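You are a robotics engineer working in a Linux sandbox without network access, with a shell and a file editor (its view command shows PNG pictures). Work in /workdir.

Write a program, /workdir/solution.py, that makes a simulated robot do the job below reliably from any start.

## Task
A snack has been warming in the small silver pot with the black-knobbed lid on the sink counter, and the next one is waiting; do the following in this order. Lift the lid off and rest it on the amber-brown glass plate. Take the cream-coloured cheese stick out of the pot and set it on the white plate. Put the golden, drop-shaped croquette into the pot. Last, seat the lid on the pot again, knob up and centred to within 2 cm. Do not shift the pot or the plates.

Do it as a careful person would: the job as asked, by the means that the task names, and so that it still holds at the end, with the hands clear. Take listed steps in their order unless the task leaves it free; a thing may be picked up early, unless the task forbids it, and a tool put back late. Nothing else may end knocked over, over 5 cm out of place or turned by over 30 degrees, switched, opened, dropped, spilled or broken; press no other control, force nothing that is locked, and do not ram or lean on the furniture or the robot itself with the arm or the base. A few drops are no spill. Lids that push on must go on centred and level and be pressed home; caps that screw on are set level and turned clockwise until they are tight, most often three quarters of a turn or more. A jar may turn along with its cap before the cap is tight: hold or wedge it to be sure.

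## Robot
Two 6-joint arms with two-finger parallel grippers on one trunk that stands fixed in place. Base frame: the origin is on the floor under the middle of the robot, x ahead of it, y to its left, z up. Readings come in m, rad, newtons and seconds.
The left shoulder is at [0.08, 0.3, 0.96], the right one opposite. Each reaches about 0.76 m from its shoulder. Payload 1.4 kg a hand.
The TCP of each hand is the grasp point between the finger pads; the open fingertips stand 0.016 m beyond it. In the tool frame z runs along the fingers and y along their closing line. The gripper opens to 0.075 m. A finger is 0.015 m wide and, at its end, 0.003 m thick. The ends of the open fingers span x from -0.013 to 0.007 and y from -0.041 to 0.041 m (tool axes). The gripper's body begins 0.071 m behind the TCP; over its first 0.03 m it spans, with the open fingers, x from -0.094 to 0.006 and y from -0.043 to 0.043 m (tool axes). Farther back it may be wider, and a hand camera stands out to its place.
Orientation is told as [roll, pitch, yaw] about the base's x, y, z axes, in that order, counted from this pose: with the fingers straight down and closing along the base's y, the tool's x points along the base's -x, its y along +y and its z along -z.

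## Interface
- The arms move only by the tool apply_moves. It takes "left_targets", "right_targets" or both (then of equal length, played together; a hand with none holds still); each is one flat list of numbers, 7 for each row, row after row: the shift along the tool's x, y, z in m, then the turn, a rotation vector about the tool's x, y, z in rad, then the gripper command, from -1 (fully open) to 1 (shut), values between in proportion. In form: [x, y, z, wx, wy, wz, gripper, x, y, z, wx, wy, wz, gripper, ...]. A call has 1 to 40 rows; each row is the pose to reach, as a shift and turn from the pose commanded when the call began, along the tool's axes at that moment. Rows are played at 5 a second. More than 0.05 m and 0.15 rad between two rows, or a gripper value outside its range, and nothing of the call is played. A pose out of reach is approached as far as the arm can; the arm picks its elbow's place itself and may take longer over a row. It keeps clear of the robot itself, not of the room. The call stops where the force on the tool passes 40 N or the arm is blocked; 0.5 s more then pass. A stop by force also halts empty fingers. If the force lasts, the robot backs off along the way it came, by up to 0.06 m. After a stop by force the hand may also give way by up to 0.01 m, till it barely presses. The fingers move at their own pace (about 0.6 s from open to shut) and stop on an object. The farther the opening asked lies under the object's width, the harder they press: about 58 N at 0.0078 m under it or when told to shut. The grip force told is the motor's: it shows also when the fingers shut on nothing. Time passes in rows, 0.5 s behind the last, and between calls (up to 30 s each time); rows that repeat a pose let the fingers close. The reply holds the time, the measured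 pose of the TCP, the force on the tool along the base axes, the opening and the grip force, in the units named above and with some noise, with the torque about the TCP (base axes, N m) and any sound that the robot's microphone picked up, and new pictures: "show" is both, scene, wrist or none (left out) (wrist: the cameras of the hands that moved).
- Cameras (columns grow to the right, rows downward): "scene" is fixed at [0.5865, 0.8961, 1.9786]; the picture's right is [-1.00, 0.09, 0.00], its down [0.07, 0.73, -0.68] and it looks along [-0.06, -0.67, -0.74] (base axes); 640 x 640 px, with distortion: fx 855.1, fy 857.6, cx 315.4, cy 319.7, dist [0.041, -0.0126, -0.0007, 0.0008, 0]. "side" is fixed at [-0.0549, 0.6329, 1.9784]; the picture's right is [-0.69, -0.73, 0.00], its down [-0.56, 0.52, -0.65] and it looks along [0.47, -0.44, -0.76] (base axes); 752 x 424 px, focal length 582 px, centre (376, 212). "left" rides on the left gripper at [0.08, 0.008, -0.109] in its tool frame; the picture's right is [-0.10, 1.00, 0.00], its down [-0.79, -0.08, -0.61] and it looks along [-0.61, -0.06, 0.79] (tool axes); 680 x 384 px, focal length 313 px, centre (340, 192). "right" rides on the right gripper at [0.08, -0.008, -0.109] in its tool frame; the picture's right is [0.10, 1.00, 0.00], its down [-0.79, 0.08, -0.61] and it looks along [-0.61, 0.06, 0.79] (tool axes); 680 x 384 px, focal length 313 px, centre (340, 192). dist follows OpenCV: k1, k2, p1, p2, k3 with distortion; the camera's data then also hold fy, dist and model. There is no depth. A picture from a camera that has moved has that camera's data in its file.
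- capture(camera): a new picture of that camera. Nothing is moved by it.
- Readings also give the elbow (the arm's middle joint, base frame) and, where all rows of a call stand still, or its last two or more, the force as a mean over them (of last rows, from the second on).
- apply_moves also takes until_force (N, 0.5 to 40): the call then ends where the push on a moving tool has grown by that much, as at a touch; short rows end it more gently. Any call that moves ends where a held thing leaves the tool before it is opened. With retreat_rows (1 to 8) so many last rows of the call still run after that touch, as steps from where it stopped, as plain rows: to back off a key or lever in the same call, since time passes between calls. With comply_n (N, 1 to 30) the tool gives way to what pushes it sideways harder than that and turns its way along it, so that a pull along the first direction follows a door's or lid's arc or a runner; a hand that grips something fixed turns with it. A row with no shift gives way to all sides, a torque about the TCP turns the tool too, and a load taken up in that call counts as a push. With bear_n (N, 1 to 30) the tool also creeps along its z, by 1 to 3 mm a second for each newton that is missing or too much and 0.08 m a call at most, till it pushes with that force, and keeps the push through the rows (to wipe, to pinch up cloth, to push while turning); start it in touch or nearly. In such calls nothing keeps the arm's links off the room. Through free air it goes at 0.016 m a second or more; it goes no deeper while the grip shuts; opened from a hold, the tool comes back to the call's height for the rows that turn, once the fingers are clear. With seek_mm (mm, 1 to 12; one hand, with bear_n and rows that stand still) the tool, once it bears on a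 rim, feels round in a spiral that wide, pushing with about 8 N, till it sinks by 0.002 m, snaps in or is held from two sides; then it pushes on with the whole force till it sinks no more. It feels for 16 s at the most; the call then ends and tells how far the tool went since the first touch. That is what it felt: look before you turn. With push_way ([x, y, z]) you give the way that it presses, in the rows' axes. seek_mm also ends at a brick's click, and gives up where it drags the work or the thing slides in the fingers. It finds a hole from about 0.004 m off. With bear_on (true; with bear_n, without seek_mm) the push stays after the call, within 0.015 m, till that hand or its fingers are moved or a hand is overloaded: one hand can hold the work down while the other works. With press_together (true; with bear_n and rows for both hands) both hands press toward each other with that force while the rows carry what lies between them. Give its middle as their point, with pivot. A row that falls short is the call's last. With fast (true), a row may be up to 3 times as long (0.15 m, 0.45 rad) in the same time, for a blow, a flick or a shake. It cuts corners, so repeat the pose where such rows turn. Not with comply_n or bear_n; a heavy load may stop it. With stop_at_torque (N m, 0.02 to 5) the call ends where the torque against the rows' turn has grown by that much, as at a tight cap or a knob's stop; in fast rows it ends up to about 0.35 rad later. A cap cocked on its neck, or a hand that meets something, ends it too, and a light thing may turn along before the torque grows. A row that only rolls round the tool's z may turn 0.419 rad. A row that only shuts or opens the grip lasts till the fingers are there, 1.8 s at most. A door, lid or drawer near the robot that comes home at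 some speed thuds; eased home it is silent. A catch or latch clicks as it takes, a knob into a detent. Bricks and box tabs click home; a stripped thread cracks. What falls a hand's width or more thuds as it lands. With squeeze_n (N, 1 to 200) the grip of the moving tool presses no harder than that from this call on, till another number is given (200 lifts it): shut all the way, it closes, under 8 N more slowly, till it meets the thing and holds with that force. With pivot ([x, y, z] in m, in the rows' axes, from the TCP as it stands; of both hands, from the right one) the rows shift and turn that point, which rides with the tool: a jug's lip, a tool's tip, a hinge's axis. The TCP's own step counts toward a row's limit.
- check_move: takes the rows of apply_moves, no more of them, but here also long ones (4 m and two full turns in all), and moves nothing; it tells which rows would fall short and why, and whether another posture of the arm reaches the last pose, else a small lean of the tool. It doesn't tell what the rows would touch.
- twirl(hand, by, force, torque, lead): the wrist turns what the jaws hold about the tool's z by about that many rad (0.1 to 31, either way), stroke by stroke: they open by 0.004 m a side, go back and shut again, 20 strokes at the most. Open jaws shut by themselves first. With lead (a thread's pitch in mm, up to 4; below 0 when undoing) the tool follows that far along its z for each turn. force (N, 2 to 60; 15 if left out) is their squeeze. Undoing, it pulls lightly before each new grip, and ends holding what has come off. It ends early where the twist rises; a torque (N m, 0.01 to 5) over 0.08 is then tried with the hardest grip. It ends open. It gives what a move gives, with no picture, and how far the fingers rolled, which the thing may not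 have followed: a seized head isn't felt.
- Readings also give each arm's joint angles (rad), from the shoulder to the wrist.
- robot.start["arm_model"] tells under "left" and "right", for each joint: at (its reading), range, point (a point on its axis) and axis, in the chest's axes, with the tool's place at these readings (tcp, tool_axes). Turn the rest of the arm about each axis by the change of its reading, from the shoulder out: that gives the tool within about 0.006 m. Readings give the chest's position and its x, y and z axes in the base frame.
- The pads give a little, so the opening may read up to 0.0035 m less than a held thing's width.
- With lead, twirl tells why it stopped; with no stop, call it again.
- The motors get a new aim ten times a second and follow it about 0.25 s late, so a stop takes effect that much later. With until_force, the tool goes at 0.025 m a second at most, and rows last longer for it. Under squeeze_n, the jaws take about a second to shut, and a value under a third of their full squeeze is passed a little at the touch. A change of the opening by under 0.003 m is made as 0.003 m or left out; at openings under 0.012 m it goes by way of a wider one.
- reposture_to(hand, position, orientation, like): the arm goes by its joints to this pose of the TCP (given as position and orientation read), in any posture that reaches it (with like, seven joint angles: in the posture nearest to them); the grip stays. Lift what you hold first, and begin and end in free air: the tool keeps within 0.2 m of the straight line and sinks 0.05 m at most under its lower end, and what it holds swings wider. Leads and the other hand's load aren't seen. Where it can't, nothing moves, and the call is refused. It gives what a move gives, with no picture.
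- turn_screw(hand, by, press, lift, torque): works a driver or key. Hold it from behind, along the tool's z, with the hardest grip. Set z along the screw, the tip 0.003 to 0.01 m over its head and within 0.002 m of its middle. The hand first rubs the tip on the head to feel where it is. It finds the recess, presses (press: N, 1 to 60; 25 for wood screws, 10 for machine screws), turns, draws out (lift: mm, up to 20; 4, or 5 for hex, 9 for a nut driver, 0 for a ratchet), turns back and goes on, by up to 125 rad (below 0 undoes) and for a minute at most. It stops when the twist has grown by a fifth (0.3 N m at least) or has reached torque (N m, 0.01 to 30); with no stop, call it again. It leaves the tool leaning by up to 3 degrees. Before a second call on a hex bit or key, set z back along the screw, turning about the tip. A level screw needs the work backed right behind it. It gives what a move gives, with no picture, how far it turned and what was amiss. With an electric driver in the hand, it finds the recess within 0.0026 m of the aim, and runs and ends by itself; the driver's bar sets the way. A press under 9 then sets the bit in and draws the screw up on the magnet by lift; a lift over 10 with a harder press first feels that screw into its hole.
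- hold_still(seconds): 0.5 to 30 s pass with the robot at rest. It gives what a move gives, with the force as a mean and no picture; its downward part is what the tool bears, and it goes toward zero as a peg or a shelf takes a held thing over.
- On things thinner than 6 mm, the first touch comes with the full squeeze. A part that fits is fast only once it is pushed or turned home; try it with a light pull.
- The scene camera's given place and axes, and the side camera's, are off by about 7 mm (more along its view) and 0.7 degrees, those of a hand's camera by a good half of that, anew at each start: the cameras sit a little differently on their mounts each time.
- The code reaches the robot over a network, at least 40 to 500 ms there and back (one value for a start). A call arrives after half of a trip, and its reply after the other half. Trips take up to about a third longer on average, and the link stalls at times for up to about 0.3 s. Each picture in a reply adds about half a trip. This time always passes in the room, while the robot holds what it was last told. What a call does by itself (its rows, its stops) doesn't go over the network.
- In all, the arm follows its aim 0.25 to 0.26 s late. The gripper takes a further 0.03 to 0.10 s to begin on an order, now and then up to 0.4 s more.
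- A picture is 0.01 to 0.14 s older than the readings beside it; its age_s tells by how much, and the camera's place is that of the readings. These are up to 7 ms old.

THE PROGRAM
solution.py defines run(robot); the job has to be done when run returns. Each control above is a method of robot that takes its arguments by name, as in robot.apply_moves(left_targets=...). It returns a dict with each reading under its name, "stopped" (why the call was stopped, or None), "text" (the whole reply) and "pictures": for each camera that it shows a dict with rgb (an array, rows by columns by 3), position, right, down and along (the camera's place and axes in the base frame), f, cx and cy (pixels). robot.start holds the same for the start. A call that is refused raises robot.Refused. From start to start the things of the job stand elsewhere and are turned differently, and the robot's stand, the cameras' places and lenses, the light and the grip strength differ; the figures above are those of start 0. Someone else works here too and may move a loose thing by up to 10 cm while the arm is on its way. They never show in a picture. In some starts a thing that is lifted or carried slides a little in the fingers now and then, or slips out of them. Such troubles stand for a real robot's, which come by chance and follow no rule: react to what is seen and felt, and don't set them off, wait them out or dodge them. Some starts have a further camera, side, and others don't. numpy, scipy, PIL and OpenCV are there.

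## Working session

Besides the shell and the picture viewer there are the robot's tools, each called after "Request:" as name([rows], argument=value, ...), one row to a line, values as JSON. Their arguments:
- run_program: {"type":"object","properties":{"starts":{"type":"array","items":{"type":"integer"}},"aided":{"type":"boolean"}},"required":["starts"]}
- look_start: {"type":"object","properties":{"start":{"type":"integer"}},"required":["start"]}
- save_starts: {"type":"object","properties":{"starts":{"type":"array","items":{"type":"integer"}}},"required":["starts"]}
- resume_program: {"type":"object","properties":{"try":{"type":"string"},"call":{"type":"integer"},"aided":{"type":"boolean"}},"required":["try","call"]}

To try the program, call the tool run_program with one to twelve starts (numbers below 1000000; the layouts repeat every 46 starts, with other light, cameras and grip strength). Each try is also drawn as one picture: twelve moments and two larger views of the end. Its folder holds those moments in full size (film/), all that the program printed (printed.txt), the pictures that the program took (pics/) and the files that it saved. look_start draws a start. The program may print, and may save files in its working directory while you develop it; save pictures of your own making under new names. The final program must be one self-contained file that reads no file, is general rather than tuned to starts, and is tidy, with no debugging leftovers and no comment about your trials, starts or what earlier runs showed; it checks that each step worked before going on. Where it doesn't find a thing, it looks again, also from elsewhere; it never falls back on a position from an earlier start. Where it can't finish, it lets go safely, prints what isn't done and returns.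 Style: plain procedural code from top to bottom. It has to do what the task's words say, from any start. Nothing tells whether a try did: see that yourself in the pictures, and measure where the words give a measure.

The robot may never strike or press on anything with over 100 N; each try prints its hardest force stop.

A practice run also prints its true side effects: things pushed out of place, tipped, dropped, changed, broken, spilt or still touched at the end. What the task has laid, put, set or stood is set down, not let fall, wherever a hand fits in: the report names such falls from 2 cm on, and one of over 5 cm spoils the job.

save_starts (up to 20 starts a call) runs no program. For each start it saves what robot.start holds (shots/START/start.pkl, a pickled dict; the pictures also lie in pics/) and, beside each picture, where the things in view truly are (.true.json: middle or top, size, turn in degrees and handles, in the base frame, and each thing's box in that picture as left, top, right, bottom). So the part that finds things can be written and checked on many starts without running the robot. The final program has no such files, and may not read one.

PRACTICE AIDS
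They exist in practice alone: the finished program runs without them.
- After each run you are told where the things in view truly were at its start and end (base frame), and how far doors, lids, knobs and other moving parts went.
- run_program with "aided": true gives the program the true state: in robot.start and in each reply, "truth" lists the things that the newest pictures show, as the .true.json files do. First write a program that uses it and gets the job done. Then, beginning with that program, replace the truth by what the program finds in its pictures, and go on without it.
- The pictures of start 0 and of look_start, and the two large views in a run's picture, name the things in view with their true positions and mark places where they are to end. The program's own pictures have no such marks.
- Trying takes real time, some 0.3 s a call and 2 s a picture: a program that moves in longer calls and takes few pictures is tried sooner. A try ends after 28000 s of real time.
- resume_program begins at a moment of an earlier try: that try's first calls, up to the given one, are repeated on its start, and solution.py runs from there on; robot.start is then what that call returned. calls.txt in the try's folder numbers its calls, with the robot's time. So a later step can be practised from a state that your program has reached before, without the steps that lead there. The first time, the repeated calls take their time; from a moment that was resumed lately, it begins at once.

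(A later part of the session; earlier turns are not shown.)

```bash
cd /workdir && cat build.sh && ./build.sh && wc solution.py && awk 'length>120' solution.py | head
```

```text
#!/bin/bash
cd /workdir; cat src/[0-9]*.py "$@" > solution.py; python -c "import ast;ast.parse(open('solution.py').read())" && wc -l solution.py
1401 solution.py
 1401  8793 70963 solution.py
```

```bash
cd /workdir && sed -n 1,520p solution.py
```

```text
"""Swap the snacks in the small pot.

The lid goes onto the amber plate, the cheese stick onto the white plate, the croquette into the pot and
the lid back onto the pot. Each thing is found by fitting the outline of its shape to the edges in a picture.
The fixed cameras tell roughly where a thing is; the camera of the working hand measures it just before it is
handled and checks the result afterwards. A step that has not worked is tried again from what is seen then.

Lengths are in metres, except in the tables of shapes, which are in millimetres.
"""
from types import SimpleNamespace as Record

import cv2
import numpy as np
from scipy.spatial.transform import Rotation, Slerp

# ---------------------------------------------------------------------------------------------- geometry

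UP = np.array([0.0, 0.0, 1.0])


def length(vector):
    return np.linalg.norm(vector, axis=-1)


def unit(vector):
    return vector / np.maximum(length(vector), 1e-12)[..., None]


def level(heading):
    """Horizontal direction(s) for heading(s) about the vertical."""
    return np.stack([np.cos(heading), np.sin(heading), np.zeros_like(heading)], -1)


def turn(rotation_vector):
    return Rotation.from_rotvec(rotation_vector).as_matrix()


def turn_vector(matrix):
    return Rotation.from_matrix(matrix).as_rotvec()


def angle_between(first, second):
    return np.arctan2(length(np.cross(first, second)), np.sum(first * second, -1))


def turn_onto(start, end):
    """The shortest rotation(s) taking one direction to another."""
    return turn(unit(np.cross(start, end)) * angle_between(start, end)[..., None])


def frame_on(axis):
    """A rotation whose z is the given axis."""
    x = unit(np.cross([0, 1, 0] if abs(axis[1]) < 0.9 else [1, 0, 0], axis))
    return np.column_stack([x, np.cross(axis, x), axis])


def combinations(*ranges):
    return [grid.ravel() for grid in np.meshgrid(*ranges, indexing="ij")]


def stances(tilt, step=360, span=360):
    """Ways to rest with this tilt, a step of heading apart over a span, all in degrees."""
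    return [turn(heading * UP) @ turn([0, np.radians(tilt), 0]) for heading in np.radians(np.arange(0, span, step))]


def revolve(profile, count=48):
    """Rings of points for a profile of (radius, height) pairs in millimetres."""
    circle = level(np.linspace(0, 2 * np.pi, count, endpoint=False))
    return np.concatenate([radius * circle + height * UP for radius, height in profile]) / 1000


# ------------------------------------------------------------------------------------------------ things

COUNTER = 0.92

# Pictures are read as (log brightness, log red/green, log green/blue), each against the picture's own grey.
CHANNELS = np.float32([(1 / 3, 1, 0), (1 / 3, -1, 1), (1 / 3, 0, -1)])
COLOURS = {
    "black": ((-9, -0.25, -0.25), (-0.45, 0.25, 0.25)),
    "silver": ((-0.9, -0.2, -0.2), (9, 0.2, 0.24)),
    "white": ((-0.25, -0.1, -0.02), (9, 0.16, 0.26)),
    "amber": ((-9, 0.16, 0.1), (0.4, 0.9, 1.0)),
    "gold": ((-0.9, 0.06, 0.42), (9, 0.45, 1.1)),
    "shaded gold": ((-9, 0.03, 0.36), (9, 0.45, 1.1)),
    "cream": ((-0.8, -0.1, 0.15), (9, 0.11, 0.45)),
    "shaded cream": ((-9, -0.12, 0.06), (9, 0.11, 0.37)),
}
# How the inside of an outline differs from the outside.
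ANY_EDGE, DARKER, YELLOWER, REDDER = (0, 0, 0), (-1, 0, 0), (0.2, -0.3, 1), (0, 1, 1)

HANDLE = np.array([(70, 27, 60), (84, 27, 63), (97, 26, 65), (103, 18, 66), (104, 6, 66)]) / 1000
HANDLE_MIDDLE, HANDLE_HALF_SIZE = np.array([(84, 0, 63), (24, 32, 8)]) / 1000


def part(cloud, samples, colour=None, contrast=ANY_EDGE, band=(-999, 999), facing=None):
    """A convex piece of a thing. Its outline counts within the band of heights, that of a face while it is on top."""
    return Record(cloud=cloud, samples=samples, colour=colour, contrast=contrast, band=np.array(band) / 1000,
                  facing=facing)


def distance_table(section):
    """Signed distance to a solid of revolution, by millimetres of height (from -150) and radius."""
    solid = np.zeros((300, 200), np.uint8)
    cv2.fillPoly(solid, [np.int32(np.round(section) + [0, 150])], 1)
    outside, inside = (cv2.distanceTransform(mask, cv2.DIST_L2, 5) for mask in (1 - solid, solid))
    return (outside - inside) / 1000


def new_thing(name, height, parts, section, slack, upright=(0,), fallen=(), snack=False, grips=None, **details):
    """A thing's shape and what is known of it so far.

    Height is that of its origin until it is handled; slack is how far a fit may turn it about its axes. Grips are the
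    places along its axis where it may be taken, each with a cost; tilt_costs rate how it is set down, by degrees of
    tilt. What receives a thing has a floor and a brim, the leeway to its sides and the falls that are allowed into it.
    """
    return Record(name=name, height=height, parts=parts, distances=distance_table(section), skin=revolve(section, 12),
                  radius=max(section)[0] / 1000, slack=np.array(slack), upright=stances(*upright),
                  fallen=[stances(*way) for way in fallen], snack=snack, grips=grips, **details,
                  centre=None, axes=np.eye(3), lost=True, handled=False, unchecked=False, missed_at=[], taken_by=None)


def new_lid():
    dome = [(73, 2), (73, 4), (55, 10), (35, 13), (10, 16.5)]
    stem = [(7.5, 16.5), (7.5, 29)]
    knob = [(10, 29), (16, 33), (15.5, 39), (14, 41)]
    parts = [part(revolve(dome), 70, "silver"), part(revolve(knob), 30, "black", DARKER),
             part(revolve(stem), 12, None, DARKER, (0, 26))]
    return new_thing("lid", COUNTER + 0.0845, parts, [(0, -6), (64, -6), (64, 2)] + dome + stem + knob + [(0, 41)],
                     (0.1, 0.1, 0.001), fallen=[(17, 45), (35, 30)],
                     grips={0.036: 0}, width=0.032, square=False, squeeze=40, tilt_costs=[(0, 0), (4, 4), (10, 99)],
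                     seatings=0)


def new_pot():
    wall = [(64, 0), (69.5, 7.5), (69.5, 70)]
    parts = [part(revolve(wall), 80, band=(-1, 69)), part(revolve([(66.5, 75)]), 70, None, DARKER)]
    return new_thing("pot", COUNTER, parts, [(0, 0)] + wall + [(70, 75), (66, 75), (65, 4), (0, 4)],
                     (0.07, 0.07, 0.001), floor=[(60, 4), (61, 67)], brim=0.075, leeway=0.032,
                     falls=[0, 0.005, 0.01, 0.015, 0.022, 0.032], heading=0.0, handle_votes=0.0)


def new_stick():
    corners = np.column_stack(combinations(*[(-1, 1)] * 3))
    bar = np.vstack([corners * size for size in ((16, 13.5, 37.5), (13.5, 16, 37.5))]) / 1000
    faces = [part(bar[bar @ side == (bar @ side).max()], 28, "cream", facing=side)
             for side in (*np.eye(3), *-np.eye(3))]
    return new_thing("cheese stick", COUNTER + 0.0415, [part(bar, 70, "shaded cream"), *faces],
                     [(0, -37.5), (16, -37.5), (16, -12), (16, 12), (16, 37.5), (0, 37.5)], (0.03, 0.03, 0.25),
                     upright=(0, 22.5, 90), fallen=[(90, 15, 180)], snack=True,
                     grips={0.018: 0, 0.024: 1.5, 0.031: 7, 0: 0.5, -0.018: 1}, width=0.032, square=True, squeeze=2.5,
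                     tilt_costs=[(0, 0), (6, 3), (12, 99), (75, 99), (84, 4), (90, 2), (96, 4), (105, 99)])


def new_croquette():
    drop = [(11, -18), (19.5, -12), (22, -4), (20.5, 6), (3, 37)]
    return new_thing("croquette", COUNTER + 0.018, [part(revolve(drop), 50, "gold", YELLOWER)],
                     [(0, -18)] + drop + [(0, 37)], (0.05, 0.05, 0.001), fallen=[(119, 30)], snack=True,
                     grips={0.001: 0, 0.004: 1.5}, width=0.044, square=False, squeeze=2,
                     tilt_costs=[(0, 0), (20, 1), (90, 2), (180, 6)])


def new_plate(name, radius, height, rim):
    floor = [(0, -15), (0.55 * radius, -15), (radius, 0)]
    return new_thing(name, height, [rim], floor + [(radius + 2, 0), (0.6 * radius, -22), (0, -22)], (0.07, 0.07, 0.001),
                     floor=floor, brim=0.0, leeway=0.04, falls=[0, 0.004])


def new_things():
    return Record(
        lid=new_lid(), pot=new_pot(), stick=new_stick(), croquette=new_croquette(),
        amber=new_plate("amber plate", 90, COUNTER + 0.022, part(revolve([(52, -21), (90.5, 0)]), 70, "amber", REDDER)),
        white=new_plate("white plate", 78, COUNTER + 0.025, part(revolve([(79, 0)]), 70, "white")))


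# ------------------------------------------------------------------------------------------------ vision

# Scores of a fit from which it is taken as certain, as good enough to act on, and as worth following up.
SURE, GOOD, LIKELY = 0.55, 0.43, 0.3


def new_view(picture):
    """A picture with its camera; `free` is zero where something is known to stand in the way."""
    rgb = cv2.GaussianBlur(np.float32(picture["rgb"]), (0, 0), 0.7) + 6
    image = np.log(rgb) @ CHANNELS
    image[..., 0] -= np.percentile(image[..., 0], 70)
    image[..., 1:] -= np.percentile(image[image[..., 0] > -0.3, 1:], 25, axis=0)
    return Record(rgb=rgb, image=image, free=np.ones(rgb.shape[:2], np.float32),
                  origin=np.array(picture["position"], float),
                  axes=Rotation.from_matrix([picture["right"], picture["down"], picture["along"]]).as_matrix(),
                  focal=np.array([picture["f"], picture.get("fy", picture["f"])]),
                  middle=np.array([picture["cx"], picture["cy"]]) - 0.5,
                  distortion=picture.get("dist"))


def project(view, points):
    local = (points - view.origin) @ view.axes.T
    depth = np.maximum(local[..., 2], 0.01)
    x, y = local[..., 0] / depth, local[..., 1] / depth
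    if view.distortion is not None:
        k1, k2, p1, p2, k3 = view.distortion
        square = np.minimum(x * x + y * y, 1)
        gain = 1 + square * (k1 + square * (k2 + square * k3))
        x, y = (x * gain + 2 * p1 * x * y + p2 * (square + 2 * x * x),
                y * gain + 2 * p2 * x * y + p1 * (square + 2 * y * y))
    return np.stack([x, y], -1) * view.focal + view.middle


def sample(image, pixels):
    return cv2.remap(image, np.float32(pixels), None, cv2.INTER_LINEAR, borderMode=cv2.BORDER_CONSTANT)


def silhouette(view, clouds):
    """The pixels covered by convex clouds of points."""
    covered = np.zeros(view.free.shape, np.uint8)
    for cloud in clouds:
        cv2.fillConvexPoly(covered, cv2.convexHull(np.int32(project(view, cloud).round())), 1)
    return covered


def without(view, covered, border=2):
    """The view with these pixels left out."""
    covered = cv2.dilate(covered, np.ones((2 * border + 1,) * 2, np.uint8))
    return Record(**{**vars(view), "free": view.free * (covered == 0)})


def outline(view, piece, centre, axes):
    """Evenly spaced points of a part's outline, relative to the centre, and their normals in the picture."""
    cloud = piece.cloud @ axes.T
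    pixels = project(view, centre + cloud)
    hull = cv2.convexHull(np.float32(pixels), returnPoints=False)[:, 0]
    after = np.append(hull[1:], hull[0])
    sides = pixels[after] - pixels[hull]
    spans = length(sides) + 1e-9
    ends = np.cumsum(spans)
    stops = (np.arange(piece.samples) + 0.5) / piece.samples * ends[-1]
    side = np.searchsorted(ends, stops)
    back = ((ends[side] - stops) / spans[side])[:, None]
    points = back * cloud[hull[side]] + (1 - back) * cloud[after[side]]
    counted = (points @ axes[:, 2] > piece.band[0]) & (points @ axes[:, 2] < piece.band[1])
    return points[counted], (sides[:, ::-1] * [1, -1] / spans[:, None])[side[counted]]


def outlines(view, parts, centre, axes):
    """Each part that shows in this pose, with its outline."""
    for piece in parts:
        if piece.facing is not None:
            normal = axes @ piece.facing
            if normal[2] < 0.65 or normal @ unit(view.origin - centre - axes @ piece.cloud[0]) < 0.1:
                continue
        points, normals = outline(view, piece, centre, axes)
        if len(points):
            yield piece, points, normals


def colour_match(values, colour):
    low, high = np.float32(COLOURS[colour])
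    return np.exp(-length((values - np.clip(values, low, high)) / np.float32([0.25, 0.07, 0.07])) ** 2)


def colour_share(view, colour, rings):
    """For each outline in the picture, the share of its inside that has the colour."""
    if colour is None:
        return 1.0
    middle = rings.mean(1, keepdims=True)
    pixels = middle + (rings - middle) * np.resize([0.8, 0.6, 0.35], rings.shape[1])[:, None]
    match, free = colour_match(sample(view.image, pixels), colour), sample(view.free, pixels)
    return (match * free).sum(1) / np.maximum(free.sum(1), 0.2 * free.shape[1])


def colour_patches(view, colour, radius, reach):
    """For each pixel, how clearly a patch of this colour and about this radius lies within reach of it."""
    if colour is None:
        return np.zeros_like(view.free)
    match = colour_match(view.image, colour) * view.free
    inner, outer = (cv2.blur(match, (int(span * radius) | 1,) * 2) for span in (1.4, 6))
    return cv2.dilate(inner - 0.7 * outer, np.ones((int(2 * reach) | 1,) * 2, np.uint8))


def edge_field(view, contrast, blur):
    """Smoothed directions of the picture's edges; with ANY_EDGE their angles are doubled to drop the sign."""
    across, down = (cv2.Sobel(view.image, cv2.CV_32F, *order) / 8 for order in ((1, 0), (0, 1)))
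    free = view.free[..., None]
    if contrast == ANY_EDGE:
        weights = np.float32([1, 2, 2])
        terms = (across ** 2 - down ** 2, 2 * across * down, across ** 2 + down ** 2)
        tensor = cv2.GaussianBlur(np.dstack([term @ weights for term in terms]), (0, 0), 0.8)
        tensor = cv2.GaussianBlur(tensor / (tensor[..., 2:] + 0.03 ** 2) * free, (0, 0), blur)
        return np.float32(tensor[..., :2] / (tensor[..., 2:] + 0.35 / blur))
    weights = np.float32(contrast)
    slope = cv2.GaussianBlur(np.dstack([across @ weights, down @ weights]) * free, (0, 0), blur)
    return np.float32(-slope / np.hypot(length(slope), 0.1 / blur)[..., None])


def rough_scores(view, fields, parts, centre, axes, shifts, turns):
    """How well the shape matches when it is shifted and turned a little in each of many ways."""
    agreement, count, tint = np.zeros(len(shifts)), 1e-9, 1.0
    for piece, points, normals in outlines(view, parts, centre, axes):
        pixels = project(view, centre + shifts[:, None] + points @ turns.transpose(0, 2, 1))
        if piece.contrast == ANY_EDGE:
            normals = np.column_stack([normals[:, 0] ** 2 - normals[:, 1] ** 2, 2 * normals.prod(1)])
        agreement += (sample(fields[piece.contrast], pixels) * normals).sum((1, 2))
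        count += 0.7 * sample(view.free, pixels).sum(1) + 0.3 * len(points)
        tint *= colour_share(view, piece.colour, pixels[:, ::2])
    return agreement / count * tint


def scan(view, fields, parts, near, spread, ways, radius, step):
    """Rough matches, best first, at the likeliest spots within a horizontal and a vertical spread around a place."""
    cell = 16 * step
    rows, columns = view.free.shape
    u, v, distance = combinations(np.arange(0, columns + cell / 2, cell), np.arange(-cell, rows + cell / 2, cell),
                                  length(near - view.origin) * 1.06 ** np.arange(-16, 17))
    rays = np.column_stack([(np.column_stack([u, v]) - view.middle) / view.focal, np.ones(len(u))])
    anchors = view.origin + distance[:, None] * unit(rays @ view.axes)
    offsets = np.column_stack(combinations(*[np.arange(-7.5, 8) * step] * 2)) / view.focal @ view.axes[:2]

    def within(points, margin):
        away = points - near
        return (length(away[:, :2]) < spread[0] + margin) & (abs(away[:, 2]) < spread[1] + margin)

    anchors, most = anchors[within(anchors, 0.7 * distance * cell / view.focal[0])], 2400 // int(len(ways) ** 1.25)
    if len(anchors) > most:
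        u, v = np.int32(np.clip(project(view, anchors), 0, (columns - 1, rows - 1))).T
        promise = colour_patches(view, parts[-1].colour, radius, radius + cell / 2)[v, u]
        anchors = anchors[np.argsort(0.1 * length((anchors - near) / np.repeat(spread, (2, 1))) - promise)[:most]]
    matches = []
    for anchor in anchors:
        depth = (anchor - view.origin) @ view.axes[2]
        shifts = depth * offsets[within(anchor + depth * offsets, 0.02 * depth)]
        for axes in ways if len(shifts) else ():
            scores = rough_scores(view, fields, parts, anchor, axes, shifts, np.eye(3)[None])
            matches.append(Record(score=scores.max(), centre=anchor + shifts[scores.argmax()], axes=axes))
    return sorted(matches, key=lambda match: -match.score)


def home_in(view, fields, parts, match, size, slack):
    """Improve a rough match by drawing ever closer variations of its place and stance."""
    ray = match.centre - view.origin
    shifts = frame_on(unit(ray)).T * [[0.12 * size], [0.12 * size], [0.06 * length(ray)]]
    turns = (match.axes * slack).T
    random = np.random.default_rng(0)
    mean, covariance, centre, axes = np.zeros(6), np.eye(6), match.centre, match.axes
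    for _ in range(6):
        drawn = random.multivariate_normal(mean, covariance, 300)
        change = drawn - mean
        scores = rough_scores(view, fields, parts, centre, axes, change[:, :3] @ shifts, turn(change[:, 3:] @ turns))
        best = drawn[np.argsort(-scores * np.exp(-0.02 * length(drawn[:, 3:]) ** 2))[:20]]
        mean, covariance = best[:8].mean(0), np.cov(best.T) + 0.1 * covariance
        centre, axes = match.centre + mean[:3] @ shifts, turn(mean[3:] @ turns) @ match.axes
    return centre, axes


def nearest_edges(view, pixels, normals, contrast, reach):
    """For each point of an outline: the offset of the best edge along its normal, and that edge's quality."""
    steps = np.arange(-np.ceil(reach) - 2, np.ceil(reach) + 3)
    lines = pixels[:, None] + steps[:, None] * normals[:, None]
    tangents = (normals[:, ::-1] * [1, -1])[:, None]
    strips = np.array([sample(view.rgb, lines + shift * tangents) for shift in (-1.5, 0, 1.5)])
    before, middle, after = strips / (strips.mean((0, 2))[:, None] + 1) @ CHANNELS
    values = (before + middle + after) / 3
    across, along = (values[:, :-2] - values[:, 2:]) / 2, (before - after)[:, 2:-2] / 3
    if contrast == ANY_EDGE:
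        across, along = length(across * [1, 1.5, 1.5]), length(along * [1, 1.5, 1.5])
    else:
        across, along = np.maximum(across @ contrast, 0), along @ contrast
    free = sample(view.free, lines) > 0.99
    free = free[:, :-4] & free[:, 4:]
    inner, strength, outer, steps = across[:, :-2], across[:, 1:-1], across[:, 2:], steps[2:-2]
    power = strength ** 2
    quality = power / (power + 0.03 ** 2) * power / (power + 2 * along ** 2 + 1e-9)
    quality *= (strength >= inner) & (strength > outer) & free
    best = np.arange(len(pixels)), np.argmax(quality * strength ** 0.3 * np.exp(-(steps / reach) ** 2), 1)
    fraction = np.clip(0.5 * (inner - outer) / np.minimum(inner - 2 * strength + outer, -1e-6), -0.5, 0.5)
    return (steps + fraction)[best], quality[best], free[:, len(steps) // 2]


def fit(view, parts, centre, axes, expected, reaches):
    """Pull the shape's outline onto the picture's edges.

    The score tells how much of the outline is borne out; edges that all run the same way count for little.
    """
    stiffness = expected.give ** -2.0
    for reach in reaches:
        traced, tint = [], 1.0
        for piece, points, normals in outlines(view, parts, centre, axes):
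            pixels = project(view, centre + points)
            traced.append((points, normals, pixels, *nearest_edges(view, pixels, normals, piece.contrast, reach)))
            tint *= np.mean(colour_share(view, piece.colour, pixels[None]))
        if not traced:
            return Record(centre=centre, axes=axes, expected=expected, score=0.0)
        points, normals, pixels, offsets, quality, visible = map(np.concatenate, zip(*traced))
        slopes = np.column_stack([((project(view, centre + points + 1e-4 * motion) - pixels) * normals).sum(1) / 1e-4
                                  for motion in (*np.eye(3), *np.cross(axes.T[:, None], points))])
        pull = stiffness * np.append(expected.centre - centre, turn_vector(axes.T @ expected.axes))
        change = np.zeros(6)
        for scale in np.maximum(reach / np.array([1, 2, 3]), 0.6):
            weighted = slopes.T * quality / (1 + ((offsets - slopes @ change) / scale) ** 2) ** 2
            change = np.linalg.solve(weighted @ slopes + np.diag(stiffness), weighted @ offsets + pull)
        centre, axes = centre + change[:3], axes @ turn(change[3:])
    borne_out = quality * visible * np.exp(-((offsets - slopes @ change) / 1.3) ** 2)
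    found, possible = (np.sqrt(abs(np.linalg.det(normals.T * weights @ normals))) for weights in (borne_out, visible))
    return Record(centre=centre, axes=axes, expected=expected,
                  score=tint * found / (possible + 1e-6) * min(visible.mean() / 0.35, 1))


def best_of(fits):
    return max(fits, key=lambda found: found.score)


def find(view, parts, near, spread, ways, slack):
    """The best fit of a shape around a place, turned by about the slack at most from one of the given ways."""
    size, distance = max(abs(piece.cloud[:, :2]).max() for piece in parts), length(near - view.origin)
    radius = size / distance * view.focal[0]
    step = float(np.clip(radius / 20, 1.5 if len(ways) < 5 else max(1.5, radius / 8), 5))
    fields = {contrast: edge_field(view, contrast, step) for contrast in {piece.contrast for piece in parts}}
    give = np.append(np.repeat(spread, (2, 1)) / 6, slack / 2)
    reaches, tried = (step + 1.5, 3, 2, 1.5), []
    best = fit(view, parts, near, ways[0], Record(centre=near, axes=ways[0], give=give), reaches)
    for match in [best, *scan(view, fields, parts, near, spread, ways, radius, step)]:
        pixel = project(view, match.centre)
        if sum(length(pixel - other) < 4 * step for other in tried) < 3:
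            tried.append(pixel)
            best = best_of([best, fit(view, parts, *home_in(view, fields, parts, match, size, slack),
                                      Record(centre=near, axes=match.axes, give=give), reaches)])
        if len(tried) >= (7 if best.score > SURE else 20) + len(ways) // 2:
            break
    for shift in np.random.default_rng(0).normal(size=(16, 3)) * [0.04 * size, 0.04 * size, 0.03 * distance]:
        centre = best.centre + frame_on(unit(best.centre - view.origin)) @ shift
        best = best_of([best, fit(view, parts, centre, best.axes, best.expected, reaches)])
    return best


# -------------------------------------------------------------------------------------------------- arms

OPEN, GRASP_ROOM, RELEASE_ROOM = 0.075, 0.015, 0.01
# The point of the tool that is brought to the middle of what it grips.
PINCH = np.array([-0.001, 0.0, 0.006])
RESTING_PLACE, RESTING_PITCH = np.array([0.2, 0.0, 0.14]), 0.55
FINGERS_DOWN = np.diag([-1.0, 1.0, -1.0])
SHOULDER_OFFSET, UPPER_ARM, FOREARM, WRIST_LINK, ELBOW_OFFSET = 0.02, 0.264, 0.2523, 0.0738, 0.2401
WRIST_TO_TCP = np.array([0.0438, 0.0, 0.1666])
LONGEST_SPAN = 0.511
LEAD_LIMITS = (-0.008, -0.008, -0.008), (0.008, 0.008, 0.018)
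# The hand truly stands turned against its readings by a small twist about this point of the wrist.
TWIST_PIVOT = np.array([0.11, 0.0, 0.057])
# Along a finger: the tool's z, the x of its back and its thickness. Its front lies at x = 6.
FINGER = np.array([(-60, -58, 27), (-35, -40, 18), (-9, -25, 7.7), (8, -13, 4.3), (16.8, -5, 2.7)])


def hand_axes(heading, pitch):
    """Tool axes with the fingers swung forward from straight down by the pitch, closing horizontally."""
    return turn(np.multiply.outer(heading, UP)) @ turn(np.multiply.outer(pitch, [0, -1, 0])) @ FINGERS_DOWN


def twist_frame(arm, position, axes):
    """The pivot and the axes of the twist. They go with the wrist, but not with the hand's roll."""
    wrist, fingers = position - axes @ WRIST_TO_TCP, axes[..., 2]
    across = unit(np.cross(np.cross(UP, wrist - arm.base), fingers))
    frame = np.stack([across, np.cross(fingers, across), fingers], -1)
    return wrist + frame @ TWIST_PIVOT, frame


def twisted(arm, position, axes, sense=1):
    """The true pose(s) for pose(s) as read; with a sense of -1, the other way round."""
    pivot, frame = twist_frame(arm, position, axes)
    rotation = frame @ turn(sense * arm.twist) @ frame.swapaxes(-1, -2)
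    return pivot + np.einsum("...ij,...j", rotation, position - pivot), rotation @ axes


def true_pose(arm):
    return twisted(arm, *arm.reading)


def bearing(arm, point):
    return np.arctan2(point[1] - arm.base[1], point[0] - arm.base[0])


def take_readings(arm, reply):
    arm.reading = (np.array(reply[arm.side + "_position"], float),
                   Rotation.from_euler("xyz", reply[arm.side + "_orientation"]).as_matrix() @ FINGERS_DOWN)
    arm.gap, arm.grip_force = reply[arm.side + "_finger_gap"], reply[arm.side + "_gripper_force"]


def new_arm(start, side):
    arm = Record(side=side, base=np.array([0.06, 0.3 if side == "left" else -0.3, 0.96]), opening=OPEN, load=None,
                 twist=np.zeros(3), twist_doubt=np.diag(np.radians([2.5, 3.5, 3.5]) ** 2), mounts=[], parked=False)
    take_readings(arm, start)
    position, axes = arm.command = arm.goal = arm.reading
    view = new_view(start["pictures"][side])
    arm.lens_origin, arm.lens_axes = (view.origin - position) @ axes, view.axes @ axes
    return arm


def spare_reach(arm, positions, axes):
    """How much farther the arm could stretch in each pose; negative where it cannot take the pose."""
    positions, axes = twisted(arm, positions, axes, -1)
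    wrist = positions - axes @ WRIST_TO_TCP - arm.base
    outward, fingers = unit(wrist * [1, 1, 0]), axes[..., 2]
    pitch = np.arctan2((fingers * outward).sum(-1), -fingers[..., 2])
    ahead = length(wrist[..., :2]) - SHOULDER_OFFSET - WRIST_LINK * np.sin(pitch)
    above = wrist[..., 2] + WRIST_LINK * np.cos(pitch)
    span = np.hypot(ahead, above)
    elbow = np.arccos(np.clip((span ** 2 - UPPER_ARM ** 2 - FOREARM ** 2) / (2 * UPPER_ARM * FOREARM), -1, 1))
    shoulder = np.arctan2(ahead, above) - np.arctan2(FOREARM * np.sin(elbow), UPPER_ARM + FOREARM * np.cos(elbow))
    wrist_bend = np.pi - pitch - shoulder - elbow - ELBOW_OFFSET
    wrist_swing = (fingers * np.cross(UP, outward)).sum(-1)
    roll = angle_between(-np.cos(pitch)[..., None] * outward - np.sin(pitch)[..., None] * UP, axes[..., 0])
    allowed = (elbow < 2.7) & (shoulder > -1.4) & (abs(wrist_bend) < 1.48) & (abs(wrist_swing) < 0.9) & (roll < 1.98)
    return np.where(allowed, LONGEST_SPAN - span, -1.0)


def leaned_into_reach(arm, positions, axes):
    """The same tool axes, swung outward just as far as each position needs."""
    hinges = np.cross(unit((positions - arm.base) * [1, 1, 0]), UP)
    leaned, pending = axes.copy(), np.arange(len(axes))
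    for angle in np.radians(np.arange(0, 60)):
        trial = turn(angle * hinges[pending]) @ axes[pending]
        reached = spare_reach(arm, positions[pending], trial) > 0.003
        leaned[pending[reached]] = trial[reached]
        pending = pending[~reached]
```

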